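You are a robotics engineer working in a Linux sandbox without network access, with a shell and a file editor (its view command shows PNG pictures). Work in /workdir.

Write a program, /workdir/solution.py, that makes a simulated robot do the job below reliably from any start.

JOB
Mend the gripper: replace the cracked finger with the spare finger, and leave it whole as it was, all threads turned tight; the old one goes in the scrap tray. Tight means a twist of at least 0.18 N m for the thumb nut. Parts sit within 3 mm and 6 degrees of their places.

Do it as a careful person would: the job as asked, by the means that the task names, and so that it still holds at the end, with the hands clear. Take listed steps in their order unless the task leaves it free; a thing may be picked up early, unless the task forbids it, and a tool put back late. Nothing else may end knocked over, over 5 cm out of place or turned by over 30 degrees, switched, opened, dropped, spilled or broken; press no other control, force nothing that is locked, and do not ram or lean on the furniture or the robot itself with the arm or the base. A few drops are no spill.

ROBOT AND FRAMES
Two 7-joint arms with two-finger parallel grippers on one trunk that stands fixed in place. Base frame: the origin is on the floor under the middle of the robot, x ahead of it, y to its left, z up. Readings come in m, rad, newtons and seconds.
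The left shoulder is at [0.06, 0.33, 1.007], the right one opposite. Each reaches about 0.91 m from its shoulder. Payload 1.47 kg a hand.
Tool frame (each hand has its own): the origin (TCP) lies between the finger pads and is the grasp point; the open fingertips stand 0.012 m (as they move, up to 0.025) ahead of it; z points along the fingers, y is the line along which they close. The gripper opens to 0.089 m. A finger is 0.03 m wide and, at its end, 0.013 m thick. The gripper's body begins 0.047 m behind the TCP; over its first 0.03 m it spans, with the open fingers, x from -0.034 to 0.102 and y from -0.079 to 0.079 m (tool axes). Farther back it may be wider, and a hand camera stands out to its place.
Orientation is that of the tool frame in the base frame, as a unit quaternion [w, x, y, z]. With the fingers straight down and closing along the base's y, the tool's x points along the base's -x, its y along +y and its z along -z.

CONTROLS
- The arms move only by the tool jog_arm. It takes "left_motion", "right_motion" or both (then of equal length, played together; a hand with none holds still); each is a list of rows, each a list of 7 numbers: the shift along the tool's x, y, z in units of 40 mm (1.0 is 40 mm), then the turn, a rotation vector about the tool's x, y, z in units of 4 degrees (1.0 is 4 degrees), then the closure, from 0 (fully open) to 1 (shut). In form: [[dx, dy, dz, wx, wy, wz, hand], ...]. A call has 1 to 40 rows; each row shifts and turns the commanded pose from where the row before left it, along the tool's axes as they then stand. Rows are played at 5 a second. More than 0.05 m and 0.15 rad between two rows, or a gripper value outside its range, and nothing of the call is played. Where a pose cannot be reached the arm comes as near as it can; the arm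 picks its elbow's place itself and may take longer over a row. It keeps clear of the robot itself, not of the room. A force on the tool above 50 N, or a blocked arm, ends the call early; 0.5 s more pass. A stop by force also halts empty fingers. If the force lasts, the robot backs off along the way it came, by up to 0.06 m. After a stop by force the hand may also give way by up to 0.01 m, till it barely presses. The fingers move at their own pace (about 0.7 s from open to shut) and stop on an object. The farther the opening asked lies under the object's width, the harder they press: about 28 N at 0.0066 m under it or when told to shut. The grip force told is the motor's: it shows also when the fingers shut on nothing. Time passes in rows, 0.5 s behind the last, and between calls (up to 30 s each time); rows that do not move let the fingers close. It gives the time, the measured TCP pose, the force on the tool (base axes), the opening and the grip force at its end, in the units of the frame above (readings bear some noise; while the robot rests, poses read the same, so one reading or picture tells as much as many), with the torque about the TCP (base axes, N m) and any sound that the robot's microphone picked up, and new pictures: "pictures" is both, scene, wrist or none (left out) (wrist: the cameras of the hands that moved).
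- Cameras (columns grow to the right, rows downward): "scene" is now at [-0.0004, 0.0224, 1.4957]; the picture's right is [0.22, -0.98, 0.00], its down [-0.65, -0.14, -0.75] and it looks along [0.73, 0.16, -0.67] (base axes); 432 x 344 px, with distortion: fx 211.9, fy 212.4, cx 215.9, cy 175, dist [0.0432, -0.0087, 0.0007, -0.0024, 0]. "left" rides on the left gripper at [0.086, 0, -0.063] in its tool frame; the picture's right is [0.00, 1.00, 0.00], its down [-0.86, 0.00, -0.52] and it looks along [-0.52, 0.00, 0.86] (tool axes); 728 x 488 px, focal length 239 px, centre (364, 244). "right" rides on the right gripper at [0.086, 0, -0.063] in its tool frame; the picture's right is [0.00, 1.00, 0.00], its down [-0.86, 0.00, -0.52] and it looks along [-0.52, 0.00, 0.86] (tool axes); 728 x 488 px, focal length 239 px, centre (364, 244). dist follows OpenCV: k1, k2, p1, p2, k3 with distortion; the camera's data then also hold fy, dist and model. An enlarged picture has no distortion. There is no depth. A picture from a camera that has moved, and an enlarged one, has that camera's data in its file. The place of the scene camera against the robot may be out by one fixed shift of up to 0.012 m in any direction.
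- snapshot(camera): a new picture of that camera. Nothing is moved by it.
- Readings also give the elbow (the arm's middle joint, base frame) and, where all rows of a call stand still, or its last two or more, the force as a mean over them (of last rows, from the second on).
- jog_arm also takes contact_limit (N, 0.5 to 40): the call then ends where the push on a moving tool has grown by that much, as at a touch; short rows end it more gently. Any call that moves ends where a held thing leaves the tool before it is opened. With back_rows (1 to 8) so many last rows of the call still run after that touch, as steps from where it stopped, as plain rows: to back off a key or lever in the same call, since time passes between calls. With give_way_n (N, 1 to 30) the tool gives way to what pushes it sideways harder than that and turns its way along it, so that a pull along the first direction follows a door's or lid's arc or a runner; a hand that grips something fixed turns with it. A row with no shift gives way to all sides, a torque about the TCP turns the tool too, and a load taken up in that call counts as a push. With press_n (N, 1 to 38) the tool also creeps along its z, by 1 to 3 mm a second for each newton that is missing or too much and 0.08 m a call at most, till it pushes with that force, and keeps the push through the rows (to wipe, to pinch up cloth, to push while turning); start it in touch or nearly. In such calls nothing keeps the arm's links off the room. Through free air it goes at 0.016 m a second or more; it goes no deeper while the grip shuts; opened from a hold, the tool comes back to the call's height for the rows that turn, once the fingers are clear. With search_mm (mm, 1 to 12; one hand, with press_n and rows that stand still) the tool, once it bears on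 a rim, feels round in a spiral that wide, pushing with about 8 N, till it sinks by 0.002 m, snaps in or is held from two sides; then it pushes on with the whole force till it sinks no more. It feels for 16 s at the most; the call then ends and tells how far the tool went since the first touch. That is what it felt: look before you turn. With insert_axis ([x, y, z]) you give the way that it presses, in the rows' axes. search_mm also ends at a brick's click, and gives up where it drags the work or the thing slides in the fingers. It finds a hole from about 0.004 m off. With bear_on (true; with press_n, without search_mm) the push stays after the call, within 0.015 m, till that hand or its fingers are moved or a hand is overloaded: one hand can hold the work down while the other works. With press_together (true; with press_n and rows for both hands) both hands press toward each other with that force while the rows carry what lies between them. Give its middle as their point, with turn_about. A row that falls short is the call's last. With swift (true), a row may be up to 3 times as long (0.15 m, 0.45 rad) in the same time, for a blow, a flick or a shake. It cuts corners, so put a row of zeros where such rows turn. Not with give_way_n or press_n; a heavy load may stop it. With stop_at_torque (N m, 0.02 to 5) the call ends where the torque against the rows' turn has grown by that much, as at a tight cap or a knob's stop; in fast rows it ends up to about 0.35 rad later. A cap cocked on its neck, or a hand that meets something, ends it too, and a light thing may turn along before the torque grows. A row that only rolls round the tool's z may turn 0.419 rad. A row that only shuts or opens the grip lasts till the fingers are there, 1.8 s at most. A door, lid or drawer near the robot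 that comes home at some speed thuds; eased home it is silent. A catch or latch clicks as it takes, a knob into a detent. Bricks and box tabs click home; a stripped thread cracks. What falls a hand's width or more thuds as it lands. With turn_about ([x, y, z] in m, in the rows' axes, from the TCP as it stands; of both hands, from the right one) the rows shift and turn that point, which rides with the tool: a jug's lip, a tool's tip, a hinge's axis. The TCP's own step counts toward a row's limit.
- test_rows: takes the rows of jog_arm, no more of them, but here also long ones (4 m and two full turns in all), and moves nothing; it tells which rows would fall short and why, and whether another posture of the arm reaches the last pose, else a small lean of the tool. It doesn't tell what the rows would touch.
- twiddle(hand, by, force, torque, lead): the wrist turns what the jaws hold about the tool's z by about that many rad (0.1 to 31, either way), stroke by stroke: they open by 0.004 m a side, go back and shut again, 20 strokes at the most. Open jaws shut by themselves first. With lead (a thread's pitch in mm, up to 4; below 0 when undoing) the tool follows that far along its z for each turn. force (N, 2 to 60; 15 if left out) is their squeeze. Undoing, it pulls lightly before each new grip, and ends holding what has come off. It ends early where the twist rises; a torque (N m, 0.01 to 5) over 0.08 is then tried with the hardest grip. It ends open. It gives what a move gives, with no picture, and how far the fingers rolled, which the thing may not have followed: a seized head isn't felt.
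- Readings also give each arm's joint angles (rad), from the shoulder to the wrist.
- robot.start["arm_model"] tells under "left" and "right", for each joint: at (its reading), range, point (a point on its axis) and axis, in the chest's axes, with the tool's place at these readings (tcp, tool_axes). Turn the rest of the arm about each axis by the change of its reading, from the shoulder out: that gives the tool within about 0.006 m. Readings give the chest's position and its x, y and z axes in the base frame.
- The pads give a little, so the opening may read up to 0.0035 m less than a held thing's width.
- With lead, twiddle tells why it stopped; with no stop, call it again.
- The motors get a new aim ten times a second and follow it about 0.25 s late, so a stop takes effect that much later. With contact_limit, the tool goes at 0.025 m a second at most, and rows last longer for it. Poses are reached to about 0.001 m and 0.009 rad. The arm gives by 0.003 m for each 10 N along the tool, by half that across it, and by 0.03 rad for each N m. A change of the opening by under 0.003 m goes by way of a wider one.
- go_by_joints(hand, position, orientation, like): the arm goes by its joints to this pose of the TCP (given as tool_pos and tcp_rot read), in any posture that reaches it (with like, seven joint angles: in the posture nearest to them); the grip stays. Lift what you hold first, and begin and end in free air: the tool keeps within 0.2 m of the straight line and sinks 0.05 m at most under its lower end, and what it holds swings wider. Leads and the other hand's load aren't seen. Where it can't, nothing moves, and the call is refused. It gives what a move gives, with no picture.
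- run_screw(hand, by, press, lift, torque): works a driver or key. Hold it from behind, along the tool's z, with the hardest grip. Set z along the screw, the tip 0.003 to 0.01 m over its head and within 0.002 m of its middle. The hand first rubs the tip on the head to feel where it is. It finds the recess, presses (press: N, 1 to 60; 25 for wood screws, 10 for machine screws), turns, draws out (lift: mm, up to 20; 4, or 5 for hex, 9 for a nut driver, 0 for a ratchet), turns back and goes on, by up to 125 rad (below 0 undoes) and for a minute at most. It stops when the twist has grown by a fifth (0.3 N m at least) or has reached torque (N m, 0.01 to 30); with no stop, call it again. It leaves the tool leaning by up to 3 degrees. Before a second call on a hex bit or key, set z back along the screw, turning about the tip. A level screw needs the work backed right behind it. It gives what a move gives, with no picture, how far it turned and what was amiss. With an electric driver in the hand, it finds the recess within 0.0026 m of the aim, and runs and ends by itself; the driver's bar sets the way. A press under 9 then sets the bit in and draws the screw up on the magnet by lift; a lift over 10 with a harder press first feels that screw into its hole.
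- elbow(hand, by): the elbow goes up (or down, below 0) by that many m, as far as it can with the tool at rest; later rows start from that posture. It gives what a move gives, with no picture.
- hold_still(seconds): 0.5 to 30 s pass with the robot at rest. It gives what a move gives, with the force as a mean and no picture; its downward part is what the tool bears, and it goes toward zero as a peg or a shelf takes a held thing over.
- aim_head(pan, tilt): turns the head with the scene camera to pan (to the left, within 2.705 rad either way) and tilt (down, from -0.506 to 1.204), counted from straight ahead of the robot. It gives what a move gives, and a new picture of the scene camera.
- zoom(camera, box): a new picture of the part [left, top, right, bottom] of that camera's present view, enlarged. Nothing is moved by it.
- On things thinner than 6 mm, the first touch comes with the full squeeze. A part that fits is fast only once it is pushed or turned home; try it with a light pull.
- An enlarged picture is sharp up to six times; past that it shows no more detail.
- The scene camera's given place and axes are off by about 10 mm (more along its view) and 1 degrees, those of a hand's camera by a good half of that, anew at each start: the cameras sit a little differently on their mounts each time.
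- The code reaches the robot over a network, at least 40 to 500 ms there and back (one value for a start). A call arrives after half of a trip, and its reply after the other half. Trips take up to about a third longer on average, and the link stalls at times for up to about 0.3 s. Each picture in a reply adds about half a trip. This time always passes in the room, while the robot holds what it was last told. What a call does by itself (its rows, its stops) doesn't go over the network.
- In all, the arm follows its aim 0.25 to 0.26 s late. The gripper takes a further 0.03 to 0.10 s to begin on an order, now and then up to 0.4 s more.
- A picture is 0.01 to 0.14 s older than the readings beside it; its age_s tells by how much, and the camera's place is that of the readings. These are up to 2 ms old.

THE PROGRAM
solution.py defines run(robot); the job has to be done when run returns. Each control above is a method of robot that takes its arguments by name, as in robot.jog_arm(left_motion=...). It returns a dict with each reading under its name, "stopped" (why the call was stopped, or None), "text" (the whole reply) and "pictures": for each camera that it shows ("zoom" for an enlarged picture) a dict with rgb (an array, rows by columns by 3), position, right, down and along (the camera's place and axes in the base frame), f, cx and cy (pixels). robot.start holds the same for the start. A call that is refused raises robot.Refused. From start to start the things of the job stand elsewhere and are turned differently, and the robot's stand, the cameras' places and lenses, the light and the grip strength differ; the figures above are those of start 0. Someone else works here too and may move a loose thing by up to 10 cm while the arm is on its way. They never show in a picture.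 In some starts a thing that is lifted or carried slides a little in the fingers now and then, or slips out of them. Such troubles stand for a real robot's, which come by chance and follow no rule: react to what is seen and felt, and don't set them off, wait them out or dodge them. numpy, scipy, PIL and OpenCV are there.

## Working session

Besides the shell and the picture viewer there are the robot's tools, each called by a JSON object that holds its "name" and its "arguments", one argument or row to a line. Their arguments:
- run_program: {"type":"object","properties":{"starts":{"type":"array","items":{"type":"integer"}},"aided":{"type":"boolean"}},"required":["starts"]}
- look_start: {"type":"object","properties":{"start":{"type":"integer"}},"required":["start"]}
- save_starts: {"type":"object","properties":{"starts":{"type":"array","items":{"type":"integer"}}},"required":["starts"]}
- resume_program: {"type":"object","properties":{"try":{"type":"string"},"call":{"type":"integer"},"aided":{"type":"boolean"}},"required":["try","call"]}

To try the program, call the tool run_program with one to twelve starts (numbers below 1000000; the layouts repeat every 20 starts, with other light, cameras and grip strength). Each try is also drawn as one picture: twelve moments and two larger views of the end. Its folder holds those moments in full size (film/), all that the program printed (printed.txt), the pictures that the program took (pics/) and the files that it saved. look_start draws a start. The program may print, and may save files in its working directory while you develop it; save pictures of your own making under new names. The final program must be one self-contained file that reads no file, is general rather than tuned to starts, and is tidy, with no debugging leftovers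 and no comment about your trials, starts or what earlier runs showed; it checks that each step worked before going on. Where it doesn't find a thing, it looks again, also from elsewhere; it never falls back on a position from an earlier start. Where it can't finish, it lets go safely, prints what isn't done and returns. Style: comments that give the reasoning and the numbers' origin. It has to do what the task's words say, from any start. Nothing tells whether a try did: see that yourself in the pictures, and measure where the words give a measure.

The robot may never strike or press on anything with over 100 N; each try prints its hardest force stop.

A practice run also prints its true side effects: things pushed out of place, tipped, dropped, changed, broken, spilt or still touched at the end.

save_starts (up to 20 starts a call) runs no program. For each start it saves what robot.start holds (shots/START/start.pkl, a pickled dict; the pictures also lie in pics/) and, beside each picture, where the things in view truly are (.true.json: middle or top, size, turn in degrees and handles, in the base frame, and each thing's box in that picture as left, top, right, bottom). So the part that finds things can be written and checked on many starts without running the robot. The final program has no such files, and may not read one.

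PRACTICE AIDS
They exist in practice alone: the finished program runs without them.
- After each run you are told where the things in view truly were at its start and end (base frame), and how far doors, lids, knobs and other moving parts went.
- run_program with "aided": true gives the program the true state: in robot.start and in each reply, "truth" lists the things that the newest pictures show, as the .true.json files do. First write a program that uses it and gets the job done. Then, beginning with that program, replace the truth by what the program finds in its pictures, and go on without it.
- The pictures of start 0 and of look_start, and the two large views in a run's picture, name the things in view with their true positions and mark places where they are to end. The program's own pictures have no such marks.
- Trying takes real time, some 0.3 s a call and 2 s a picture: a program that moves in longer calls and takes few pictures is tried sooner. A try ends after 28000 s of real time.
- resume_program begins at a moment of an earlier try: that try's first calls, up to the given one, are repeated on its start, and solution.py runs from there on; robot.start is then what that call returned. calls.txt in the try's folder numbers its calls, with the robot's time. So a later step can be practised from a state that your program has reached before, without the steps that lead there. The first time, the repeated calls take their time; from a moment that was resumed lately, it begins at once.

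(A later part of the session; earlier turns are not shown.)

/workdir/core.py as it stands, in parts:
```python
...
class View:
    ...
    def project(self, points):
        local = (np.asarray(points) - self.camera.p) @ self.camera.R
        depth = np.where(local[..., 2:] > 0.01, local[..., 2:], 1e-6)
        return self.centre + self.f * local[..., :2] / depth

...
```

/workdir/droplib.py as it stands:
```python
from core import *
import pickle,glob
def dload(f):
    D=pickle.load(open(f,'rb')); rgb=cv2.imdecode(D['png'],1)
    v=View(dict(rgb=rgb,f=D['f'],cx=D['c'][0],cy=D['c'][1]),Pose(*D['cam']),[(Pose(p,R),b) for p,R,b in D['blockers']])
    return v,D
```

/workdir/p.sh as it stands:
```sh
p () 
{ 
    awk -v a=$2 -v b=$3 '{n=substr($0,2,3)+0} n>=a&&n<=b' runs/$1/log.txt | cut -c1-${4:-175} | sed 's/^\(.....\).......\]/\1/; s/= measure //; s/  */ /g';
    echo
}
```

{"name": "run_program", "arguments": {
  "starts": [3017,3014,116,3000,3001,3006,3008,3009]
}}

```text
start 3017: the program ran to its end; ended at 982 s after 397 calls; force stops 0; side effects: none; picture: runs/046_start3017/film.png
truly, at the start (base frame, m): orange finger middle [0.62, 0.036, 0.794], turned -90.0 degrees; clamp collar middle [0.657, 0.036, 0.804], turned -90.0 degrees; spare finger middle [0.56, -0.244, 0.746], turned -147.0 degrees; clamp collar middle [0.657, -0.036, 0.804], turned -90.0 degrees; thumb nut middle [0.657, 0.036, 0.817], turned -90.0 degrees; thumb nut middle [0.657, -0.036, 0.817], turned -90.0 degrees; cracked finger middle [0.621, -0.036, 0.794], turned -90.0 degrees; scrap tray top [0.66, 0.24, 0.744], turned 90.0 degrees; scrap tray middle [0.66, 0.24, 0.754], turned -90.0 degrees
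truly, at the end (base frame, m): orange finger middle [0.62, 0.036, 0.794], turned -90.0 degrees; spare finger middle [0.667, 0.236, 0.75], turned -93.0 degrees; clamp collar middle [0.574, -0.12, 0.744], turned -95.0 degrees; thumb nut middle [0.657, 0.036, 0.817], turned -97.0 degrees; thumb nut middle [0.657, -0.14, 0.749], turned -100.0 degrees; cracked finger middle [0.616, 0.025, 0.806], turned -35.0 degrees; scrap tray top [0.66, 0.24, 0.744], turned 90.0 degrees; scrap tray middle [0.66, 0.24, 0.754], turned -90.0 degrees
Searching, as the cracked finger slipped out.
FAIL the cracked finger was not found [ 44.6 270.6   3.8] y-3.0 t0.1

start 3014: the program ran to its end; ended at 890 s after 475 calls; force stops 0; side effects: none; picture: runs/046_start3014/film.png
truly, at the start (base frame, m): orange finger middle [0.62, 0.036, 0.794], turned -90.0 degrees; clamp collar middle [0.657, 0.036, 0.804], turned -90.0 degrees; spare finger middle [0.701, -0.208, 0.746], turned 104.0 degrees; clamp collar middle [0.657, -0.036, 0.804], turned -90.0 degrees; thumb nut middle [0.657, 0.036, 0.817], turned -90.0 degrees; thumb nut middle [0.657, -0.036, 0.817], turned -90.0 degrees; cracked finger middle [0.621, -0.036, 0.794], turned -90.0 degrees; scrap tray top [0.66, 0.24, 0.744], turned 90.0 degrees; scrap tray middle [0.66, 0.24, 0.754], turned -90.0 degrees
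truly, at the end (base frame, m): orange finger middle [0.62, 0.036, 0.794], turned -90.0 degrees; spare finger middle [0.701, -0.208, 0.746], turned 104.0 degrees; clamp collar middle [0.569, -0.116, 0.744], turned -90.0 degrees; thumb nut middle [0.657, 0.036, 0.817], turned -90.0 degrees; thumb nut middle [0.655, -0.139, 0.749], turned -149.0 degrees; cracked finger middle [0.663, 0.242, 0.75], turned -90.0 degrees; scrap tray top [0.66, 0.238, 0.744], turned 89.0 degrees; scrap tray middle [0.66, 0.238, 0.754], turned -91.0 degrees
ok [ 2.1 53.  14.8] y22.1 t89.8 99
ok [-15.   34.2  25.6] y-8.5 t90.4 71
Searching, as the cracked finger slipped out.
Searching, as the cracked finger slipped out.
ok [12.8 43.5 14.2] y-12.0 t8.0 153
ok [ 2.4 44.6 11.5] y0.4 t6.7 64

start 116: the program ran to its end; ended at 756 s after 290 calls; force stops 0; side effects: none; picture: runs/046_start116/film.png
truly, at the start (base frame, m): orange finger middle [0.464, -0.413, 0.794], turned -135.0 degrees; clamp collar middle [0.49, -0.439, 0.804], turned -135.0 degrees; spare finger middle [0.425, -0.362, 0.746], turned 147.0 degrees; clamp collar middle [0.439, -0.49, 0.804], turned -135.0 degrees; thumb nut middle [0.49, -0.439, 0.817], turned -135.0 degrees; thumb nut middle [0.439, -0.49, 0.817], turned -135.0 degrees; cracked finger middle [0.413, -0.464, 0.794], turned -135.0 degrees; scrap tray top [0.636, -0.297, 0.744], turned 45.0 degrees
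truly, at the end (base frame, m): orange finger middle [0.464, -0.413, 0.794], turned -135.0 degrees; spare finger middle [0.425, -0.362, 0.746], turned 147.0 degrees; clamp collar middle [0.325, -0.494, 0.744], turned -166.0 degrees; thumb nut middle [0.49, -0.439, 0.817], turned -135.0 degrees; thumb nut middle [0.367, -0.563, 0.749], turned -81.0 degrees; cracked finger middle [0.416, -0.449, 0.757], turned -110.0 degrees; scrap tray top [0.636, -0.297, 0.744], turned 45.0 degrees; scrap tray middle [0.636, -0.297, 0.754], turned -135.0 degrees
FAIL the cracked finger was not found [-13.2  51.   93.5] y2.7 t0.2

start 3000: the program ran to its end; ended at 326 s after 96 calls; force stops 0; side effects: gr worn was dropped, not set down; picture: runs/046_start3000/film.png
truly, at the start (base frame, m): orange finger middle [0.621, 0.136, 0.794], turned -90.0 degrees; clamp collar middle [0.657, 0.136, 0.804], turned -90.0 degrees; spare finger middle [0.54, -0.102, 0.746], turned -169.0 degrees; clamp collar middle [0.657, 0.064, 0.804], turned -90.0 degrees; thumb nut middle [0.657, 0.136, 0.817], turned -90.0 degrees; thumb nut middle [0.657, 0.064, 0.817], turned -90.0 degrees; cracked finger middle [0.621, 0.064, 0.794], turned -90.0 degrees; scrap tray top [0.66, 0.34, 0.744], turned 90.0 degrees; scrap tray middle [0.66, 0.34, 0.754], turned -90.0 degrees
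truly, at the end (base frame, m): orange finger middle [0.621, 0.136, 0.794], turned -90.0 degrees; clamp collar middle [0.657, 0.136, 0.804], turned -90.0 degrees; spare finger middle [0.54, -0.102, 0.746], turned -169.0 degrees; clamp collar middle [0.597, -0.001, 0.744], turned -175.0 degrees; thumb nut middle [0.657, 0.136, 0.817], turned -90.0 degrees; thumb nut middle [0.638, -0.058, 0.749], turned -94.0 degrees; cracked finger middle [0.6, 0.111, 0.746], turned -138.0 degrees; scrap tray top [0.66, 0.34, 0.744], turned 90.0 degrees; scrap tray middle [0.66, 0.34, 0.754], turned -90.0 degrees
FAIL the cracked finger lies where no hand can get at it [-33.9  20.7   0. ] y-48.4 t0.0

start 3001: the program ran to its end; ended at 735 s after 336 calls; force stops 1, the hardest at 50 N; side effects: none; picture: runs/046_start3001/film.png
truly, at the start (base frame, m): orange finger middle [0.621, 0.136, 0.794], turned -90.0 degrees; clamp collar middle [0.657, 0.136, 0.804], turned -90.0 degrees; spare finger middle [0.68, -0.135, 0.746], turned 57.0 degrees; clamp collar middle [0.657, 0.064, 0.804], turned -90.0 degrees; thumb nut middle [0.657, 0.136, 0.817], turned -90.0 degrees; thumb nut middle [0.657, 0.064, 0.817], turned -90.0 degrees; cracked finger middle [0.621, 0.064, 0.794], turned -90.0 degrees; scrap tray top [0.66, 0.34, 0.744], turned 90.0 degrees; scrap tray middle [0.66, 0.34, 0.754], turned -90.0 degrees
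truly, at the end (base frame, m): orange finger middle [0.621, 0.136, 0.794], turned -90.0 degrees; spare finger middle [0.68, -0.135, 0.746], turned 57.0 degrees; clamp collar middle [0.657, -0.038, 0.744], turned -120.0 degrees; thumb nut middle [0.657, 0.136, 0.817], turned -90.0 degrees; thumb nut middle [0.578, -0.02, 0.749], turned 135.0 degrees; cracked finger middle [0.667, 0.34, 0.75], turned -93.0 degrees; scrap tray top [0.665, 0.339, 0.744], turned 89.0 degrees; scrap tray middle [0.665, 0.339, 0.754], turned -91.0 degrees
ok [-59.9  10.8   0.6] y-151.5 t9.0 74
ok [-34.7  55.9   1.1] y20.5 t0.1 43
ok [13.7 31.4 11.6] y-4.4 t8.0 66
ok [-1.5 47.5  7.4] y12.5 t5.7 46

start 3006: the program ran to its end; ended at 636 s after 226 calls; force stops 0; side effects: none; picture: runs/046_start3006/film.png
truly, at the start (base frame, m): orange finger middle [0.449, 0.429, 0.794], turned -45.0 degrees; clamp collar middle [0.474, 0.455, 0.804], turned -45.0 degrees; spare finger middle [0.574, 0.222, 0.746], turned 162.0 degrees; clamp collar middle [0.525, 0.404, 0.804], turned -45.0 degrees; thumb nut middle [0.474, 0.455, 0.817], turned -45.0 degrees; thumb nut middle [0.525, 0.404, 0.817], turned -45.0 degrees; cracked finger middle [0.5, 0.378, 0.794], turned -45.0 degrees; scrap tray top [0.429, 0.36, 0.744], turned 26.0 degrees; scrap tray middle [0.429, 0.36, 0.754], turned -154.0 degrees
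truly, at the end (base frame, m): orange finger middle [0.449, 0.429, 0.794], turned -45.0 degrees; spare finger middle [0.574, 0.222, 0.746], turned 162.0 degrees; thumb nut middle [0.474, 0.455, 0.817], turned -45.0 degrees; cracked finger middle [0.479, 0.418, 0.775], turned 56.0 degrees; scrap tray top [0.429, 0.36, 0.744], turned 26.0 degrees; scrap tray middle [0.429, 0.36, 0.754], turned -154.0 degrees
FAIL the cracked finger was not found [-13.9  32.6  15.6] y8.5 t99.7

start 3008: the program ran to its end; ended at 1320 s after 643 calls; force stops 1, the hardest at 50 N; side effects: none; picture: runs/046_start3008/film.png
truly, at the start (base frame, m): orange finger middle [0.62, 0.036, 0.794], turned -90.0 degrees; clamp collar middle [0.657, 0.036, 0.804], turned -90.0 degrees; spare finger middle [0.737, -0.185, 0.746], turned 130.0 degrees; clamp collar middle [0.657, -0.036, 0.804], turned -90.0 degrees; thumb nut middle [0.657, 0.036, 0.817], turned -90.0 degrees; thumb nut middle [0.657, -0.036, 0.817], turned -90.0 degrees; cracked finger middle [0.621, -0.036, 0.794], turned -90.0 degrees; scrap tray top [0.66, 0.24, 0.744], turned 90.0 degrees
truly, at the end (base frame, m): orange finger middle [0.62, 0.036, 0.794], turned -90.0 degrees; spare finger middle [0.737, -0.185, 0.746], turned 130.0 degrees; thumb nut middle [0.657, 0.036, 0.817], turned -90.0 degrees; thumb nut middle [0.619, -0.159, 0.749], turned 25.0 degrees; cracked finger middle [0.66, 0.239, 0.75], turned 90.0 degrees; scrap tray top [0.66, 0.24, 0.744], turned 90.0 degrees; scrap tray middle [0.66, 0.24, 0.754], turned -90.0 degrees
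ok [15.5 42.6 13.1] y2.7 t8.0 106
ok [18.4 44.1 40.4] y7.1 t27.7 258
ok [-1.5 28.2  0.6] y-25.7 t5.0 99
ok [10.1 37.9 10.8] y7.3 t7.3 76

start 3009: the program ran to its end; ended at 652 s after 267 calls; force stops 0; side effects: none; picture: runs/046_start3009/film.png
truly, at the start (base frame, m): orange finger middle [0.62, 0.036, 0.794], turned -90.0 degrees; clamp collar middle [0.657, 0.036, 0.804], turned -90.0 degrees; spare finger middle [0.718, -0.199, 0.746], turned 125.0 degrees; clamp collar middle [0.657, -0.036, 0.804], turned -90.0 degrees; thumb nut middle [0.657, 0.036, 0.817], turned -90.0 degrees; thumb nut middle [0.657, -0.036, 0.817], turned -90.0 degrees; cracked finger middle [0.621, -0.036, 0.794], turned -90.0 degrees; scrap tray top [0.66, 0.24, 0.744], turned 90.0 degrees
truly, at the end (base frame, m): orange finger middle [0.62, 0.036, 0.794], turned -90.0 degrees; spare finger middle [0.718, -0.199, 0.746], turned 125.0 degrees; thumb nut middle [0.657, 0.036, 0.817], turned -90.0 degrees; thumb nut middle [0.617, -0.159, 0.749], turned -156.0 degrees; cracked finger middle [0.661, 0.245, 0.75], turned 87.0 degrees; scrap tray top [0.66, 0.24, 0.744], turned 90.0 degrees; scrap tray middle [0.66, 0.24, 0.754], turned -90.0 degrees
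ok [-34.1  33.2  -0.2] y64.3 t0.1 25
ok [-9.1 44.   9.2] y55.7 t8.7 25
ok [ 7.1 30.5 11. ] y7.6 t7.8 59
ok [ 4.4 33.5  9.9] y0.8 t6.6 65
```

```bash
cd /workdir && . ./p.sh; grep -n "DROP\|RESULT" runs/046_start3017/log.txt | cut -c1-150; python3 summ.py runs/046_start3017 | cut -c1-900; cat src/35_search.py
```

```text
106:[ 82  292.9] DROP cracked finger [ 7.8 34.8 94.9] y9.8 t0.4
386:[395  971.7] RESULT FAIL the cracked finger was not found [ 44.6 270.6   3.8] y-3.0 t0.1
046_start3017 397 none@12:spa none@14:spa tw-14 tw-14 tw-7. T@45(z98) none@52:spa P:colR P:craL DROP@82:cra SOUND@83 RECOVER@84 none@100:cra none@110:cra DRAG@120 T@126(z40)  P:craL  RECOVER@146 none@155:cra none@162:cra none@171:cra OFF@172 [-3.2 0.6 -3.6] 0.006 none@176:cra none@184:cra none@190:cra none@196:cra none@203:cra none@211:cra OFF@212 [-6.8 0.7 -1.1] 0.005 none@218:cra none@222:cra OFF@223 [3.3 1.6 4.2] 0.002 none@228:cra P:craL/12 OFF@240 [ 5.2 -0.1 -2.4] 0.006 none@245:cra OFF@248 [3.8 0.1 3.4] 0.008 OFF@253 [ 5.9 3.5 -2. ] 0.006 P:craL/12 none@259:cra OFF@265 [-4.3 0.1 -2.2] 0.012 none@271:cra inspFail@271 none@274:cra inspFail@274 none@279:cra none@282:cra OFF@285 [0.5 3.7 4.8] 0.007 none@287:cra OFF@288 [ 1.1 -2.3 -4.5] 0.007 none@290:cra none@295:cra none@300:cra none@305:cra none@311:cra none@318:cra none@323:cra none@326:cra none@331:cra OFF@332 [-2.9 3.4 0.6] 0.008 


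# Ranges of hue (degrees), saturation and brightness, set wide round the colours of the things.
# The first two hardly change with the light.
COLOURS = {"red": ((-25, 8), (0.35, 1), (0, 2)),
           "orange": ((9, 32), (0.35, 1), (0, 2)),
           "brass": ((30, 64), (0.35, 1), (0, 2)),
           "blue": ((195, 245), (0.35, 1), (0, 2)),
           "beige": ((22, 64), (0.06, 0.35), (0.15, 2)),
           "grey": ((-30, 330), (0, 0.4), (0.15, 2)),
           "black": ((-30, 330), (0, 1), (0, 0.33))}


def has_colour(rgb, colour):
    hsv = cv2.cvtColor(rgb / np.float32(255), cv2.COLOR_RGB2HSV)
    hsv[..., 0] = (hsv[..., 0] + 30) % 360 - 30
    low, high = np.transpose(COLOURS[colour])
    return np.all((hsv >= low) & (hsv <= high), axis=-1)


def colour_fit(view, spots, pose):
    """The share of these spots that show their colour."""
    points = pose([point for _, point in spots])
    rgb, seen = view.sample(view.project(points)[None]), view.shows(points)
    hits = [has_colour(rgb, colour)[0, k] for k, (colour, _) in enumerate(spots)]
    return share_of((seen & hits).sum(), seen.sum(), len(spots))


def sweep(view, thing, attitudes, centre, reach, cell=0.0015):
    """Slides the thing, in each of these attitudes, over the level square that reaches this far round centre.

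    The picture is redrawn as seen from above, once for each height at which the thing has edges.
    A pose scores by the edges that run the outline's way, times the share of spots with the right
    colour. Yields the best poses, each 0.02 or more from the last ones, with their scores from 0 to 1.
    """
    rim = int(np.hypot(*attitudes[0](thing.outline[:, 0])[:, :2].T).max() / cell) + 2
    count = 2 * round(reach / cell) + 1
    ticks = (np.arange(count + 2 * rim) - rim - count // 2) * cell
    plane = np.stack(np.meshgrid(ticks, ticks, [0.0], indexing="ij"), axis=-1)[:, :, 0] + centre
    soft = cv2.GaussianBlur(view.rgb, (0, 0), max(0.5, 0.4 * cell * view.scale(centre)))
    eye = view.camera.p - centre

    @functools.lru_cache(maxsize=None)
    def layer(floor):
        points = plane + floor * 2 * cell * UP
        seen = cv2.resize(view.shows(points[::3, ::3]).astype(np.float32), plane.shape[:2])
        rgb = view.sample(view.project(points), soft)
        return rgb, cv2.Sobel(rgb, -1, 0, 1) / 8, cv2.Sobel(rgb, -1, 1, 0) / 8, seen

    @functools.lru_cache(maxsize=None)
    def edges(floor, eighth):
        _, slope_x, slope_y, seen = layer(floor)
        cos, sin = np.float32(np.cos(eighth * np.pi / 8)), np.float32(np.sin(eighth * np.pi / 8))
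        crosswise, lengthwise = (np.linalg.norm(slope, axis=-1)
                                 for slope in (cos * slope_y - sin * slope_x, cos * slope_x + sin * slope_y))
        return cv2.blur(edge_strength(np.maximum(crosswise - 2 * lengthwise, 0)[..., None]) * seen, (2, 2))

    @functools.lru_cache(maxsize=None)
    def colours(floor, colour):
        rgb, _, _, seen = layer(floor)
        return cv2.dilate(has_colour(rgb, colour).astype(np.float32), np.ones((3, 3))) * seen

    def share(maps, points, kinds):
        """For every place of the thing, the mean of these maps at its points."""
        hits, visible = np.zeros((2, count, count), np.float32)
        for (i, j, floor), kind in zip(np.round(points / (cell, cell, 2 * cell)).astype(int) + (rim, rim, 0), kinds):
            hits += maps(floor, kind)[i:i + count, j:j + count]
            visible += layer(floor)[3][i:i + count, j:j + count]
        return hits / np.sqrt(len(points) * np.maximum(visible, len(points) / 2) + 1e-6)  # what is hidden counts half

    best, which = np.zeros((count, count), np.float32), np.zeros((count, count), int)
    for index, attitude in enumerate(attitudes):
        scores = share(colours, attitude([point for _, point in thing.spots]), [colour for colour, _ in thing.spots])
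        if scores.max() < 0.3:
            continue
        outline = facing(thing.edges(attitude), eye)
        outline = outline[::max(1, len(outline) // 60)]
        x, y, _ = (outline[:, 1] - np.outer(outline[:, 1, 2], eye / eye[2])).T  # directions as they look from above
        eighths = np.round(np.arctan2(y, x) * 8 / np.pi).astype(int) % 8
        lengthwise = np.abs(np.cos(np.arctan2(y, x) - attitude.yaw)) > 0.8
        for group in (lengthwise, ~lengthwise):
            scores *= np.sqrt(share(edges, outline[group, 0], eighths[group]).clip(0))
        which[scores > best] = index
        best = np.maximum(best, scores)
    while True:
        i, j = np.unravel_index(best.argmax(), best.shape)
        yield attitudes[which[i, j]].shifted(plane[i + rim, j + rim]), float(best[i, j])
        cv2.circle(best, (int(j), int(i)), round(0.02 / cell), 0, -1)
```

```bash
cd /workdir && cat src/30_edges.py
```

```text
# ---------------------------------------------------------------- pictures

# The share of an outline that lies on edges is about 0.9 for a true fit and under 0.45 for a chance one.
GOOD_FIT, SURE_FIT = 0.58, 0.72
FAIR_SCORE = 0.25  # of a sweep: a thing in plain view scores about twice this, clutter about half

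class View:
    """A picture, the pose of its camera (axes: right, down, along) and the boxes that may hide things."""

    def __init__(self, picture, camera=None, blockers=()):
        self.camera = camera or Pose(picture["position"], np.column_stack([picture[k] for k in ("right", "down", "along")]))
        self.blockers = list(blockers)
        self.rgb = np.asarray(picture["rgb"], np.float32)
        self.size = np.array(self.rgb.shape[1::-1])
        self.f, self.centre = float(picture["f"]), np.array([picture["cx"], picture["cy"]], float)
        if picture.get("dist") is not None:
            square = np.array([[self.f, 0, picture["cx"]], [0, self.f, picture["cy"]], [0, 0, 1]])
            lens = square + np.diag([0, picture.get("fy", self.f) - self.f, 0])
            self.rgb = cv2.undistort(self.rgb, lens, np.asarray(picture["dist"], float), None, square)

    def project(self, points):
        local = (np.asarray(points) - self.camera.p) @ self.camera.R
        depth = np.where(local[..., 2:] > 0.01, local[..., 2:], 1e-6)
        return self.centre + self.f * local[..., :2] / depth

    def scale(self, point):
        """Pixels per m at this point."""
        return self.f / max(0.02, (point - self.camera.p) @ self.camera.R[:, 2])

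    def sample(self, pixels, image=None):
        """The picture's values at these pixels (whose middles lie at 0.5)."""
        image = self.rgb if image is None else image
        flat = np.clip(pixels.reshape(-1, pixels.shape[-2], 2) - 0.5, -9, 9999).astype(np.float32)
        values = cv2.remap(image, flat, None, cv2.INTER_LINEAR, borderMode=cv2.BORDER_REPLICATE)
        return values.reshape(pixels.shape[:-1] + image.shape[2:])

    def shows(self, points):
        """Which points lie inside the picture and behind none of the blockers."""
        pixels = self.project(points)
        seen = np.all((pixels > 4) & (pixels < self.size - 4), axis=-1)
        for pose, boxes in self.blockers:
            eye = pose.inverse()(self.camera.p)
            ray = pose.inverse()(points) - eye
            ray = np.where(np.abs(ray) < 1e-9, 1e-9, ray)
            end = 1 - 0.008 / np.linalg.norm(ray, axis=-1)  # a box does not hide what lies on its surface
            for low, high in boxes:
                first, second = (low - eye) / ray, (high - eye) / ray
                near, far = np.minimum(first, second).max(axis=-1), np.maximum(first, second).min(axis=-1)
                seen &= np.maximum(near, 0) > np.minimum(far, end)
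        return seen

    def frame(self, points):
        """The box to enlarge so that it holds these points; past six times there is no more detail."""
        pixels = np.clip(self.project(points), 0, self.size)
        low, high = pixels.min(axis=0), pixels.max(axis=0)
        half = self.size / 2 * np.clip(((high - low) / self.size).max(), 1 / 6, 0.98)
        middle = np.clip((low + high) / 2, half, self.size - half)
        return [int(round(value)) for value in (*(middle - half), *(middle + half))]


def share_of(hits, visible, total):
    """The hits among what is visible; a thing that is over half hidden gains nothing by that."""
    return hits / np.maximum(visible, total / 2)


def edge_strength(slope):
    """Colour change per pixel, squashed to 0..1 so that faint and strong edges count alike (noise is about 1)."""
    size = np.linalg.norm(slope, axis=-1)
    return size / (size + 6.0)


def across(view, outline):
    """Where the samples lie in the picture, and the unit vectors across the edge there."""
    pixels = view.project(outline[..., 0, :])
    along = view.project(outline[..., 0, :] + 1e-4 * outline[..., 1, :]) - pixels
    along /= np.linalg.norm(along, axis=-1, keepdims=True) + 1e-12
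    return pixels, along[..., ::-1] * (-1, 1)


def best_match(view, outline, pose, doubt):
    """Of a grid of poses within doubt of this one, the one that lays the outline on the most edges.

    doubt holds three shifts and three turns. The grid is 1 mm fine; one of over 12000 poses (a third
    of a second's work) is done in rounds, coarse first.
    """
    eye = pose.inverse()(view.camera.p)
    shown = facing(outline, eye)
    shown = shown[view.shows(pose(shown[:, 0]))]
    if len(shown) < 10:
        return pose
    shown = shown[::max(1, len(shown) // 100)]
    lever = np.r_[1, 1, 1, [np.linalg.norm(np.cross(axis, shown[:, 0]), axis=1).mean() for axis in np.eye(3)]]
    gap = 0.001
    while np.prod(2 * np.floor(doubt * lever / gap) + 1) > 12000:
        gap *= 1.2
    ticks = [np.arange(-count, count + 1) * gap / arm for count, arm in zip(np.floor(doubt * lever / gap), lever)]
    shifts, turns = (np.array(list(itertools.product(*part))) for part in (ticks[:3], ticks[3:]))

    sigma = max(1.0, 0.6 * gap * view.scale(pose(shown[:, 0].mean(axis=0))))
    soft = cv2.GaussianBlur(view.rgb, (0, 0), sigma) * (sigma / 8)
    slopes = [cv2.Sobel(soft, -1, 1, 0), cv2.Sobel(soft, -1, 0, 1)]
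    scores = []
    for turn in turns:
        turned = carried(shown, pose.nudged(np.r_[0, 0, 0, turn]))
        pixels = view.project(turned[:, 0] + (shifts @ pose.R.T)[:, None])
        normals = across(view, turned)[1]
        scores.append(edge_strength(sum(view.sample(pixels, slopes[k]) * normals[:, k:k + 1] for k in (0, 1))).mean(axis=1))
    turn, shift = np.unravel_index(np.argmax(scores), (len(turns), len(shifts)))
    best = pose.nudged(np.r_[shifts[shift], turns[turn]])
    if gap == 0.001:
        return best
    return best_match(view, outline, best, np.minimum(doubt, gap / lever) * (doubt * lever >= 0.001))


def nearest_edges(view, pixels, normals, reach):
    """Across each sample, the sharpest edge within reach, nearer ones preferred: its offset and weight.

    Taking the broad slope off the fine one keeps soft shadows from passing for edges.
    """
    offsets = np.arange(-np.ceil(reach) - 10, np.ceil(reach) + 10.1, 0.5)
    middles = pixels[:, None] + offsets[:, None] * normals[:, None]
    profile = np.mean([view.sample(middles + side * normals[:, None, ::-1] * (1, -1)) for side in (-2, 0, 2)], axis=0)
    fine, broad = (2 * ndimage.gaussian_filter1d(profile, sigma, axis=1, order=1) for sigma in (1.8, 8))
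    sharp = np.linalg.norm(fine, axis=-1) - np.linalg.norm(broad, axis=-1) > 1.3  # colour steps per pixel; noise has 1
    strength = edge_strength(fine)
    left, mid, right = strength[:, :-2], strength[:, 1:-1], strength[:, 2:]
    nearness = (1 - 0.6 * (offsets[1:-1] / reach) ** 2) * (np.abs(offsets[1:-1]) <= reach)
    merit = mid * nearness * ((mid >= left) & (mid > right) & sharp[:, 1:-1])
    rows, peak = np.arange(len(pixels)), merit.argmax(axis=1)
    left, mid, right = left[rows, peak], mid[rows, peak], right[rows, peak]
    found = merit[rows, peak] > 0
    return offsets[peak + 1] + 0.25 * found * (right - left) / np.maximum(2 * mid - left - right, 1e-6), found * mid


def fit_outline(view, outline, pose, doubt):
    """Finds the outline within doubt of this pose and draws it onto the edges of the picture.

    Returns the pose and the share of the visible outline that lies within 0.25 mm of an edge. It is
    taken in the direction that fits worst, as any two parallel edges would fit most of a finger.
    """
    doubt = np.asarray(doubt, float)
    pose = best_match(view, outline, pose, doubt)
    free = np.flatnonzero(doubt)
    prior = np.diag((2 / doubt[free]) ** 2)
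    step = np.zeros(6)
    for span in (0.0015, 0.001, 0.0007, 0.0005):  # how far off an edge is sought: at first a little over the grid
        now = pose.nudged(step)
        shown = facing(outline, now.inverse()(view.camera.p))
        part = shown[view.shows(now(shown[:, 0]))]
        if len(part) < 0.2 * len(shown):
            return now, 0.0
        pixels, normals = across(view, carried(part, now))
        scale = view.scale(now(part[:, 0].mean(axis=0)))
        reach, tolerance = max(2.0, span * scale), max(0.6, 0.00025 * scale)
        error, strength = nearest_edges(view, pixels, normals, reach)

        # Robust least squares in the free dimensions, with the doubt as a prior.
        slopes = np.column_stack([
            ((view.project(pose.nudged(step + 1e-5 * np.eye(6)[k])(part[:, 0])) - pixels) * normals).sum(axis=1) / 1e-5
            for k in free])
        change = np.zeros(len(free))
        for width in np.geomspace(reach, 0.6 * tolerance, 8):
            weighted = slopes.T * strength / (1 + ((error - slopes @ change) / width) ** 2) ** 2 / tolerance ** 2
            change = np.linalg.solve(weighted @ slopes + prior, weighted @ error - prior @ step[free])
        step[free] += change
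    hits = (strength > 0) & (np.abs(error - slopes @ change) < tolerance)
    weights = (normals @ spokes(16)[:8, :2].T) ** 2 + 0.1
    worst = (hits @ weights / weights.sum(axis=0)).min()
    return pose.nudged(step), share_of(worst * len(part), len(part), len(shown))
```

```bash
cd /workdir && . ./p.sh; p 046_start3017 84 162 210 | sed 's/ q \[[^]]*\]//'; p 046_start3017 228 248 210 | sed 's/ q \[[^]]*\]//'
```

```text
[ 84 295.3] jog l le=2 [-19.2 30.6 123.2] y10.3 t177.6 F [ 0 -1 0] w 0.0 
[ 84 295.3] > recover cracked finger left
[ 85 296.4] jog l le=2 [-19.2 30.6 123.2] y10.3 t177.6 F [0 0 0] w 4.0 
[ 86 297.2] jog l le=1 [-20.1 30.9 138.9] y10.3 t177.6 F [0 0 0] w 4.0 
[ 87 298.6] jog l le=2 [-18.6 30.8 139. ] y10.4 t177.7 F [0 0 0] w 60.3 
[ 87 298.6] > find cracked finger left
[100 298.6] left cracked finger s0.28 0.09 0.50 s0.27 0.21 0.25 s0.21 s0.20 s0.19 s0.25 0.10 0.29 s0.20 s0.16 None
[101 316.6] jog l le=27 [-276. 426.6 308.9] y11.0 t179.7 F [0 0 0] w 60.3 
[102 317.5] go_ l [-276.3 426.8 307.1] y11.3 t179.9 F [0 1 0] w 60.3 
[103 323.4] jog r ri=27 [ 8.2 37.4 168.4] y28.6 t174.5 F [-1 0 0] w 36.9 
[103 323.4] = calibrate right True [ 88.3 -3.3 -65.9]
[110 323.4] right cracked finger s0.15 s0.26 0.18 0.32 s0.24 s0.18 s0.18 s0.16 s0.16 s0.25 0.13 0.22 s0.19 s0.17 None
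[111 340.2] jog r ri=27 [-277.7 -355.3 305.5] y-11.2 t179.6 F [0 0 0] w 36.9 
[112 340.9] go_ r [-277.8 -353.1 307. ] y-11.3 t179.9 F [-1 0 0] w 36.9 
[113 346.7] jog l le=26 [-19. 36. 170.9] y-29.4 t174.2 F [ 0 -1 1] w 60.3 
[113 346.7] = calibrate left True [ 87.2 -1.1 -66.7]
[117 346.7] left cracked finger 0.09 0.15 s0.25 0.69 0.84 [-0.3 57.6 8.1] y49.9 t8.0
[117 346.7] > bring cracked finger in the scrap tray
[117 346.7] > pick cracked finger in the scrap tray
[117 346.7] = plan_grasp cracked finger in the scrap tray None
[118 350.2] jog l le=3 [ -0.3 55.7 168.6] y-27.6 t174.0 F [0 0 0] w 60.3 
[118 350.2] = calibrate left True [ 87.2 -1.1 -66.7]
[120 350.2] left cracked finger 0.62 0.62 s0.24 s0.16 s0.13 s0.22 s0.20 s0.15 [-4.1 57.5 -0.1] y52.4 t0.0
[120 350.2] = plan_grasp cracked finger in the scrap tray None
[120 350.2] > drag_out cracked finger
[121 360.8] jog l le=26 [-276.9 427. 310. ] y11.2 t179.8 F [1 0 0] w 60.3 
[122 361.6] go_ l [-275.6 426.7 307. ] y11.2 t179.7 F [-1 0 -1] w 60.3 
[123 362.8] jog r ri=2 [-277.9 -353.3 306.9] y-11.8 t180.0 F [0 0 0] w 2.1 
[124 368.5] jog r ri=26 [-65.4 5.3 81.5] y0.3 t179.6 F [-1 0 -1] w 2.1 
[125 368.5] right gripper 0.92 [-0.5 35.7 -1.3] y-0.0 t0.1
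[126 375.2] jog r ri=28 co=6 [-63.5 2.9 39.9] y-0.3 t179.3 F [0 0 1] w 2.1 stopped in row 28 (right hand): TOUCH
[127 379.3] jog r ri=18 co=12 [-81.1 -16.4 36.6] y-0.2 t179.0 F [0 1 7] w 0.1 
[128 381.0] jog r ri=2 [-81.5 -16.6 37.1] y-0.0 t179.0 F [-1 1 0] w 4.8 stopped in row 2 (right hand): the held thing left the tool
[129 382.0] jog r ri=2 [-81.2 -15.7 64.8] y-0.2 t179.0 F [0 0 0] w 4.8 
[130 383.4] jog r ri=2 [-81. -15.6 65. ] y-0.2 t179.0 F [0 0 0] w 60.0 
[130 383.4] > find cracked finger right
[131 383.4] right cracked finger 0.31 0.73 [-16.1 37.3 7.4] y50.7 t7.0
[132 383.4] right thumb nut 0.91 [ 0.1 -104.3 0.1] y17.4 t0.0
[133 383.4] right collar 0.96 [-83.5 -83.5 0.6] y-1.0 t0.1
[135 383.4] right cracked finger 0.29 0.66 s0.26 0.22 0.70 s0.13 s0.12 s0.20 s0.14 s0.14 [-16.2 37.3 7.1] y50.8 t6.8
[135 383.4] > pick cracked finger in the scrap tray
[135 383.4] = plan_grasp cracked finger in the scrap tray left [-66.1 -22.9 30.7] y-129.2 t180.0 open 0.042
[136 391.4] jog r ri=24 [-275.9 -354.7 307.8] y-11.1 t179.7 F [0 0 0] w 60.0 
[137 392.2] go_ r [-277.4 -354.7 305.6] y-11.5 t179.8 F [0 0 0] w 60.0 
[138 393.4] jog l le=2 [-275.6 426.8 307.4] y11.2 t179.8 F [0 0 0] w 42.6 
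[139 399.9] jog l le=30 [-65.7 -24.2 79.1] y-129.1 t179.6 F [1 0 0] w 42.6 
[139 399.9] > find cracked finger left
[140 399.9] left cracked finger 0.27 0.88 [-16.5 36.7 6. ] y50.8 t6.1
[141 406.1] jog l le=26 co=6 [-66.2 -23.3 31.3] y-129.5 t179.4 F [ 0 0 -1] w 42.6 
[142 407.3] jog l le=2 [-66.2 -23.2 31.2] y-129.5 t179.4 F [-1 0 1] w 26.6 
[143 408.9] jog l le=5 co=6 [-68.4 -23. 40. ] y-129.5 t179.4 F [1 0 0] w 26.6 
[143 408.9] > place left in the scrap tray
[143 408.9] > deliver left in the scrap tray
[144 408.9] left cracked finger 0.74 [-18.7 37.1 16.1] y50.5 t4.4
[144 408.9] = inspect left True [-78.2 0. 23.6] pitch 4.6
[145 412.8] jog l le=25 [ -7.3 134. 122. ] y-65.6 t178.0 F [-1 0 -2] w 0.0 stopped in row 15 (left hand): the held thing left the tool
[146 413.9] > recover cracked finger left
[147 415.2] jog l le=2 [ -7.3 132.9 125.1] y-65.6 t177.8 F [1 0 0] w 3.9 
[148 416.0] jog l le=1 [ -6.1 132.1 139.6] y-65.6 t177.9 F [ 0 -1 0] w 3.9 
[149 417.4] jog l le=2 [ -5.8 131.9 143.6] y-65.6 t177.8 F [0 0 0] w 59.6 
[149 417.4] > find cracked finger left
[155 417.4] left cracked finger s0.10 s0.10 s0.16 s0.16 s0.14 s0.17 s0.15 s0.12 s0.16 s0.11 s0.11 s0.17 s0.15 s0.12 None
[156 430.5] jog l le=9 [-41. 202.1 168. ] y-16.3 t174.1 F [ 0 -1 0] w 59.6 
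[156 430.5] = calibrate left True [ 87.2 -1.1 -66.7]
[162 430.5] left cracked finger s0.11 s0.11 s0.22 s0.13 s0.11 s0.17 s0.16 s0.14 s0.14 s0.11 s0.09 s0.15 s0.11 s0.11 None

[228 600.2] left cracked finger s0.07 s0.06 s0.09 s0.08 s0.08 s0.10 s0.08 s0.08 s0.06 s0.06 s0.05 s0.09 s0.08 s0.07 None
[229 613.0] jog l le=15 [-278.7 428.1 304.9] y11.3 t179.8 F [0 0 0] w 59.6 
[230 613.8] go_ l [-276.7 425.7 307.7] y11.2 t179.9 F [0 0 0] w 59.6 
[231 616.5] jog r ri=11 [-159.1 -364.6 171.2] y-9.5 t174.1 F [0 0 0] w 60.0 
[231 616.5] = calibrate right True [ 88.3 -3.3 -65.9]
[236 616.5] right cracked finger 0.00 0.00 s0.28 0.38 0.90 [ -76.6 -238.7 -0.6] y-57.0 t0.5
[236 616.5] > pick cracked finger in the scrap tray
[236 616.5] = plan_grasp cracked finger in the scrap tray left [ -95. -210.5 28.9] y-57.0 t168.5 open 0.036
[237 622.3] jog r ri=11 [-277.7 -353.1 307.9] y-11.2 t179.7 F [-1 0 0] w 60.0 
[238 623.1] go_ r [-277.8 -353.2 307. ] y-11.2 t179.7 F [0 0 0] w 60.0 
[239 624.4] jog l le=2 [-276.7 426.2 307.8] y11.2 t179.9 F [1 0 0] w 35.3 
[240 632.4] jog l le=37 [ -89.9 -210.6 62.2] y-56.7 t168.6 F [0 0 0] w 35.3 
[240 632.4] = OFF [ 5.2 -0.1 -2.4] 0.006
[240 632.4] > find cracked finger left
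[245 632.4] left cracked finger 0.48 0.77 s0.25 0.30 0.87 s0.15 s0.12 s0.15 s0.15 s0.12 None
[246 644.0] jog l le=37 [-277.3 428.6 309.3] y11.2 t179.7 F [ 0 0 -1] w 35.3 
[247 644.8] go_ l [-277.3 426.4 308.8] y11.2 t179.7 F [ 0 1 -1] w 35.3 
[248 648.5] jog r ri=15 [ -72.8 -238.6 173.4] y5.6 t174.1 F [0 0 0] w 60.0 
[248 648.5] = OFF [3.8 0.1 3.4] 0.008
[248 648.5] = calibrate right True [ 88.3 -3.3 -65.9]
```

```bash
cd /workdir && for s in 116 3006 3000; do echo == $s; . ./p.sh; n=$(grep "DROP" runs/046_start$s/log.txt | head -1 | cut -c2-4); p 046_start$s $n $((n+40)) 210 | sed 's/ q \[[^]]*\]//' | head -36; done
```

```text
== 116
[ 91 315.9] jog r ri=37 [-78.6 47.6 120.9] y-177.2 t173.2 F [0 0 0] w 26.1 
[ 91 315.9] DROP cracked finger [-13.2 50.9 93.5] y2.8 t0.2
[ 92 317.3] jog r ri=2 [-78.6 47.9 120.9] y-177.3 t173.2 F [-1 -1 1] w 37.8 
[ 93 318.8] jog r ri=2 [-78.6 47.9 120.9] y-177.3 t173.2 F [ 0 -1 0] w 0.3 
[ 93 318.8] > recover cracked finger right
[ 94 320.1] jog r ri=2 [-78.6 47.9 120.9] y-177.3 t173.2 F [ 0 0 -1] w 4.1 
[ 95 321.1] jog r ri=1 [-77.6 48.1 139.8] y-177.3 t173.3 F [0 0 0] w 4.1 
[ 96 322.7] jog r ri=2 [-77.2 48.2 140.3] y-177.3 t173.2 F [0 0 0] w 60.0 
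[ 96 322.7] > find cracked finger right
[120 322.7] right cracked finger 0.17 s0.25 s0.20 s0.19 s0.31 0.02 0.27 s0.27 0.10 0.27 s0.23 s0.23 s0.21 s0.20 None
[121 350.2] jog r ri=24 [-14.8 50. 169.3] y29.0 t174.2 F [0 0 0] w 60.0 
[121 350.2] = calibrate right True [ 88.2 3.9 -59.6]

== 3006
[ 76 295.0] jog l le=4 [-21.9 39. 122.6] y1.0 t178.8 F [0 0 0] w 20.0 
[ 76 295.0] DROP cracked finger [ 6.5 39.6 95. ] y1.0 t0.3
[ 77 296.4] jog l le=2 [-21.9 39.3 122.4] y1.4 t178.7 F [-1 0 0] w 32.2 
[ 78 297.9] jog l le=2 [-21.9 39.4 122.4] y1.4 t178.7 F [0 0 0] w 0.1 
[ 78 297.9] > recover cracked finger left
[ 79 299.3] jog l le=2 [-22. 39.4 122.4] y1.4 t178.7 F [0 0 0] w 4.0 
[ 80 300.4] jog l le=1 [-19.7 38.6 137.6] y1.4 t178.7 F [ 0 -1 0] w 4.0 
[ 81 302.1] jog l le=2 [-19.6 38.5 137.4] y1.4 t178.7 F [0 0 0] w 60.2 
[ 81 302.1] > find cracked finger left
[ 85 302.1] left cracked finger 0.07 0.23 s0.17 s0.16 s0.14 s0.25 0.43 0.74 [19.9 49.4 28.5] y4.5 t91.2
[ 85 302.1] > bring cracked finger in the scrap tray
[ 85 302.1] > pick cracked finger in the scrap tray
[ 85 302.1] = plan_grasp cracked finger in the scrap tray None
[ 86 309.8] jog l le=6 [ 18.4 48.8 169.3] y-29.6 t174.0 F [ 1 -1 0] w 60.2 
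[ 86 309.8] = calibrate left True [ 83.3 3.5 -57.2]

== 3000
[ 75 291.7] jog l le=4 [-30. 19.6 114.7] y9.4 t176.3 F [0 0 0] w 19.8 
[ 75 291.7] DROP cracked finger [-3.1 24. 85.9] y9.4 t0.4
[ 76 292.8] jog l le=2 [-30. 19.5 114.7] y9.4 t176.3 F [0 0 0] w 32.0 
[ 77 294.0] jog l le=2 [-30. 19.5 114.7] y9.4 t176.3 F [0 0 0] w 0.0 
[ 77 294.0] > recover cracked finger left
[ 78 295.3] jog l le=2 [-30. 19.5 114.7] y9.4 t176.3 F [0 0 0] w 4.3 
[ 79 296.2] jog l le=1 [-30.7 20.2 131.1] y9.4 t176.3 F [0 0 0] w 4.3 
[ 80 297.6] jog l le=2 [-30.8 20.3 130.8] y9.4 t176.3 F [0 0 0] w 60.0 
[ 80 297.6] > find cracked finger left
[ 91 297.6] left cracked finger s0.14 s0.24 s0.24 s0.21 s0.26 0.08 0.17 s0.24 s0.17 s0.29 0.11 0.28 s0.21 s0.16 [-33.9 20.6 -0.2] y-48.2 t0.0
[ 91 297.6] > bring cracked finger in the scrap tray
[ 91 297.6] > pick cracked finger in the scrap tray
[ 91 297.6] = plan_grasp cracked finger in the scrap tray None
[ 92 311.9] jog l le=6 [-35.8 21.9 170.1] y-23.6 t174.1 F [ 0 0 -1] w 60.0 
[ 92 311.9] = calibrate left True [ 86.5 5. -67.7]
[ 94 311.9] left cracked finger 0.65 0.64 s0.28 0.65 0.67 s0.16 s0.16 s0.19 s0.16 s0.14 [-33.9 20.7 0. ] y-48.4 t0.0
[ 94 311.9] = plan_grasp cracked finger in the scrap tray None
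[ 94 311.9] > drag_out cracked finger
[ 94 311.9] RESULT FAIL the cracked finger lies where no hand can get at it [-33.9 20.7 0. ] y-48.4 t0.0
[ 95 325.4] jog l le=22 [-278.5 322.7 306.5] y11.8 t179.8 F [0 0 0] w 60.0 
[ 96 326.3] go_ l [-277.6 325.2 307.1] y11.8 t180.0 F [ 0 0 -2] w 60.0 
[ 96 326.3] stud [657.2 64.2 739.2] -0.17538911250701508
```

```bash
cd /workdir && . ./p.sh; for s in 3001 3008; do n=$(grep "above 50\|force on the tool went\|exceed" runs/046_start$s/log.txt | head -1 | cut -c2-4); echo "== $s $n"; [ -z "$n" ] && grep "stopped" runs/046_start$s/log.txt | grep -v "TOUCH\|left the tool" | cut -c1-260; done; ls runs/046_start3017/sweep* | head -30 | tr '\n' ' '; ls runs/046_start116/sweep* | tr '\n' ' '
```

```text
== 3001 
[255  580.5]   jog r ri=18 co=12 [-91.3  29.7  37.4] y90.2 t179.8 F [0 0 2] w 1.3 q [ 0.5  0.9  0.4  1.3 -0.3  1.  -0.7] stopped in row 18 (right hand): the force on the tool passed its limit at 50 N (the readings are from after the stop) stops so far: 1, the 
== 3008 
[162  447.0]   jog l le=18 co=12 [-100.9   11.9   37.1] y-90.0 t180.0 F [ 0 -1  1] w 0.5 q [ 0.2  0.8  0.6  1.6 -0.5  0.9 -0.6] stopped in row 15 (left hand): the force on the tool passed its limit at 50 N (the readings are from after the stop) stops so far: 1
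runs/046_start3017/sweep004.pkl runs/046_start3017/sweep005.pkl runs/046_start3017/sweep009.pkl runs/046_start3017/sweep011.pkl runs/046_start3017/sweep012.pkl runs/046_start3017/sweep014.pkl runs/046_start3017/sweep016.pkl runs/046_start3017/sweep052.pkl runs/046_start3017/sweep090.pkl runs/046_start3017/sweep106.pkl runs/046_start3017/sweep116.pkl runs/046_start3017/sweep120.pkl runs/046_start3017/sweep135.pkl runs/046_start3017/sweep152.pkl runs/046_start3017/sweep159.pkl runs/046_start3017/sweep168.pkl runs/046_start3017/sweep175.pkl runs/046_start3017/sweep182.pkl runs/046_start3017/sweep190.pkl runs/046_start3017/sweep196.pkl runs/046_start3017/sweep202.pkl runs/046_start3017/sweep209.pkl runs/046_start3017/sweep217.pkl runs/046_start3017/sweep222.pkl runs/046_start3017/sweep228.pkl runs/046_start3017/sweep234.pkl runs/046_start3017/sweep243.pkl runs/046_start3017/sweep257.pkl runs/046_start3017/sweep273.pkl runs/046_start3017/sweep279.pkl runs/046_start116/sweep004.pkl runs/046_start116/sweep005.pkl runs/046_start116/sweep009.pkl runs/046_start116/sweep011.pkl runs/046_start116/sweep012.pkl runs/046_start116/sweep048.pkl runs/046_start116/sweep064.pkl runs/046_start116/sweep081.pkl runs/046_start116/sweep099.pkl runs/046_start116/sweep124.pkl runs/046_start116/sweep139.pkl runs/046_start116/sweep155.pkl runs/046_start116/sweep165.pkl runs/046_start116/sweep169.pkl runs/046_start116/sweep180.pkl runs/046_start116/sweep185.pkl runs/046_start116/sweep193.pkl runs/046_start116/sweep197.pkl runs/046_start116/sweep209.pkl runs/046_start116/sweep215.pkl runs/046_start116/sweep219.pkl runs/046_start116/sweep229.pkl runs/046_start116/sweep234.pkl runs/046_start116/sweep240.pkl runs/046_start116/sweep247.pkl runs/046_start116/sweep263.pkl runs/046_start116/sweep267.pkl runs/046_start116/sweep271.pkl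 runs/046_start116/sweep275.pkl runs/046_start116/sweep280.pkl runs/046_start116/sweep288.pkl 
```

```bash
cd /workdir && cat > t34.py <<'EOF'
import sys
from droplib import *
ims=[]
for f in sys.argv[1:]:
    v,D=dload(f); c=v.project(np.array(D['centre'])+[0,0,0.0]); 
    im=v.rgb.astype(np.uint8)[...,::-1]
    ims.append(im[40:440,114:614])
while len(ims)%3: ims.append(0*ims[0])
cv2.imwrite('v/m.png',np.vstack([np.hstack(ims[i:i+3]) for i in range(0,len(ims),3)]))
EOF
ls runs/046_start3006/sweep* | tr '\n' ' '
```

```text
runs/046_start3006/sweep004.pkl runs/046_start3006/sweep005.pkl runs/046_start3006/sweep009.pkl runs/046_start3006/sweep011.pkl runs/046_start3006/sweep012.pkl runs/046_start3006/sweep062.pkl runs/046_start3006/sweep064.pkl runs/046_start3006/sweep084.pkl runs/046_start3006/sweep089.pkl runs/046_start3006/sweep139.pkl runs/046_start3006/sweep142.pkl runs/046_start3006/sweep147.pkl runs/046_start3006/sweep152.pkl runs/046_start3006/sweep155.pkl runs/046_start3006/sweep158.pkl runs/046_start3006/sweep161.pkl runs/046_start3006/sweep166.pkl runs/046_start3006/sweep171.pkl runs/046_start3006/sweep176.pkl runs/046_start3006/sweep180.pkl runs/046_start3006/sweep183.pkl runs/046_start3006/sweep186.pkl runs/046_start3006/sweep190.pkl runs/046_start3006/sweep195.pkl runs/046_start3006/sweep200.pkl runs/046_start3006/sweep203.pkl runs/046_start3006/sweep206.pkl runs/046_start3006/sweep209.pkl runs/046_start3006/sweep212.pkl runs/046_start3006/sweep215.pkl runs/046_start3006/sweep219.pkl runs/046_start3006/sweep223.pkl 
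```

```bash
cd /workdir && python3 t34.py runs/046_start3017/sweep{159,168}.pkl runs/046_start116/sweep{124,139}.pkl runs/046_start3006/sweep{089,147}.pkl; . ./p.sh; p 046_start3001 246 258 200 | sed 's/ q \[[^]]*\]//';  p 046_start3008 154 166 200 | sed 's/ q \[[^]]*\]//'
```

```text
[246 541.5] left cracked finger 0.34 0.46 s0.32 0.34 0.74 [-0.5 30.1 8.9] y-3.0 t5.7
[246 541.5] > pick cracked finger in the scrap tray
[246 541.5] = plan_grasp cracked finger in the scrap tray None
[247 551.8] jog l le=11 [ -2.4 31.5 167.2] y-21.4 t174.3 F [1 0 0] w 59.6 
[247 551.8] = calibrate left True [ 82.7 1.9 -53.1]
[248 551.8] left cracked finger 0.33 0.81 [-1.5 30.2 7.9] y-3.1 t6.3
[248 551.8] = plan_grasp cracked finger in the scrap tray None
[248 551.8] > drag_out cracked finger
[249 558.4] jog l le=23 [-276.7 325.3 310.3] y11.4 t179.5 F [1 1 0] w 59.6 
[250 559.5] go_ l [-278.2 325.9 307.4] y11.5 t179.9 F [0 0 0] w 59.6 
[251 561.2] jog r ri=2 [-277.1 -453.6 307.4] y-11.0 t179.8 F [-1 0 0] w 1.3 
[252 568.9] jog r ri=31 [-60.5 29. 87.3] y90.0 t179.7 F [0 0 0] w 1.3 
[253 568.9] right gripper 0.92 [-1. 36.3 -0.2] y0.1 t0.3
[254 576.1] jog r ri=29 co=6 [-62.8 30. 39.8] y90.1 t179.6 F [0 0 0] w 1.3 stopped in row 29 (right hand): TOUCH
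[255 580.5] jog r ri=18 co=12 [-91.3 29.7 37.4] y90.2 t179.8 F [0 0 2] w 1.3 stopped in row 18 (right hand): the force on the tool passed its limit at 50 N 
[256 582.3] jog r ri=2 [-91.1 29.5 37.7] y90.1 t179.8 F [-1 -1 2] w 4.7 stops so far: 1, the hardest at 50 N
[257 583.4] jog r ri=2 [-92.2 29.2 76.1] y90.2 t179.8 F [ 0 1 -2] w 4.7 stops so far: 1, the hardest at 50 N
[258 585.0] jog r ri=2 [-91.9 29.4 76.6] y90.2 t179.7 F [0 0 0] w 60.5 stops so far: 1, the hardest at 50 N
[258 585.0] > find cracked finger right

[155 426.5] left cracked finger 0.62 0.57 s0.54 0.63 0.81 [-19. 37.9 6.7] y1.2 t4.3
[155 426.5] > pick cracked finger in the scrap tray
[155 426.5] = plan_grasp cracked finger in the scrap tray None
[156 432.9] jog l le=2 [-18.2 36.4 169.1] y-30.3 t174.3 F [0 0 0] w 59.5 
[156 432.9] = calibrate left True [ 88.9 -5.9 -64.3]
[157 432.9] left cracked finger 0.51 0.74 [-17.1 37. 7.1] y1.1 t4.9
[157 432.9] = plan_grasp cracked finger in the scrap tray None
[157 432.9] > drag_out cracked finger
[158 435.8] jog l le=2 [-18.6 36.3 169. ] y-30.4 t174.3 F [ 0 -1 0] w 0.5 
[159 438.7] jog l le=11 [-85.3 27.3 63. ] y-90.0 t179.9 F [0 0 0] w 0.5 
[160 438.7] left gripper 0.77 [-0.6 35.9 -0.1] y-0.1 t0.2
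[161 443.2] jog l le=16 co=6 [-84.7 26.4 40. ] y-89.9 t179.9 F [0 1 0] w 0.5 stopped in row 16 (left hand): TOUCH
[162 447.0] jog l le=18 co=12 [-100.9 11.9 37.1] y-90.0 t180.0 F [ 0 -1 1] w 0.5 stopped in row 15 (left hand): the force on the tool passed its limit at
[163 448.2] jog l le=2 [-100.6 11.7 37.4] y-89.9 t180.0 F [0 1 2] w 3.8 stops so far: 1, the hardest at 50 N
[164 449.3] jog l le=1 [-99. 11.8 60.1] y-89.9 t180.0 F [0 0 1] w 3.8 stops so far: 1, the hardest at 50 N
[165 450.8] jog l le=2 [-99. 11.7 60.1] y-89.9 t180.0 F [0 0 0] w 60.3 stops so far: 1, the hardest at 50 N
[165 450.8] > find cracked finger left
```

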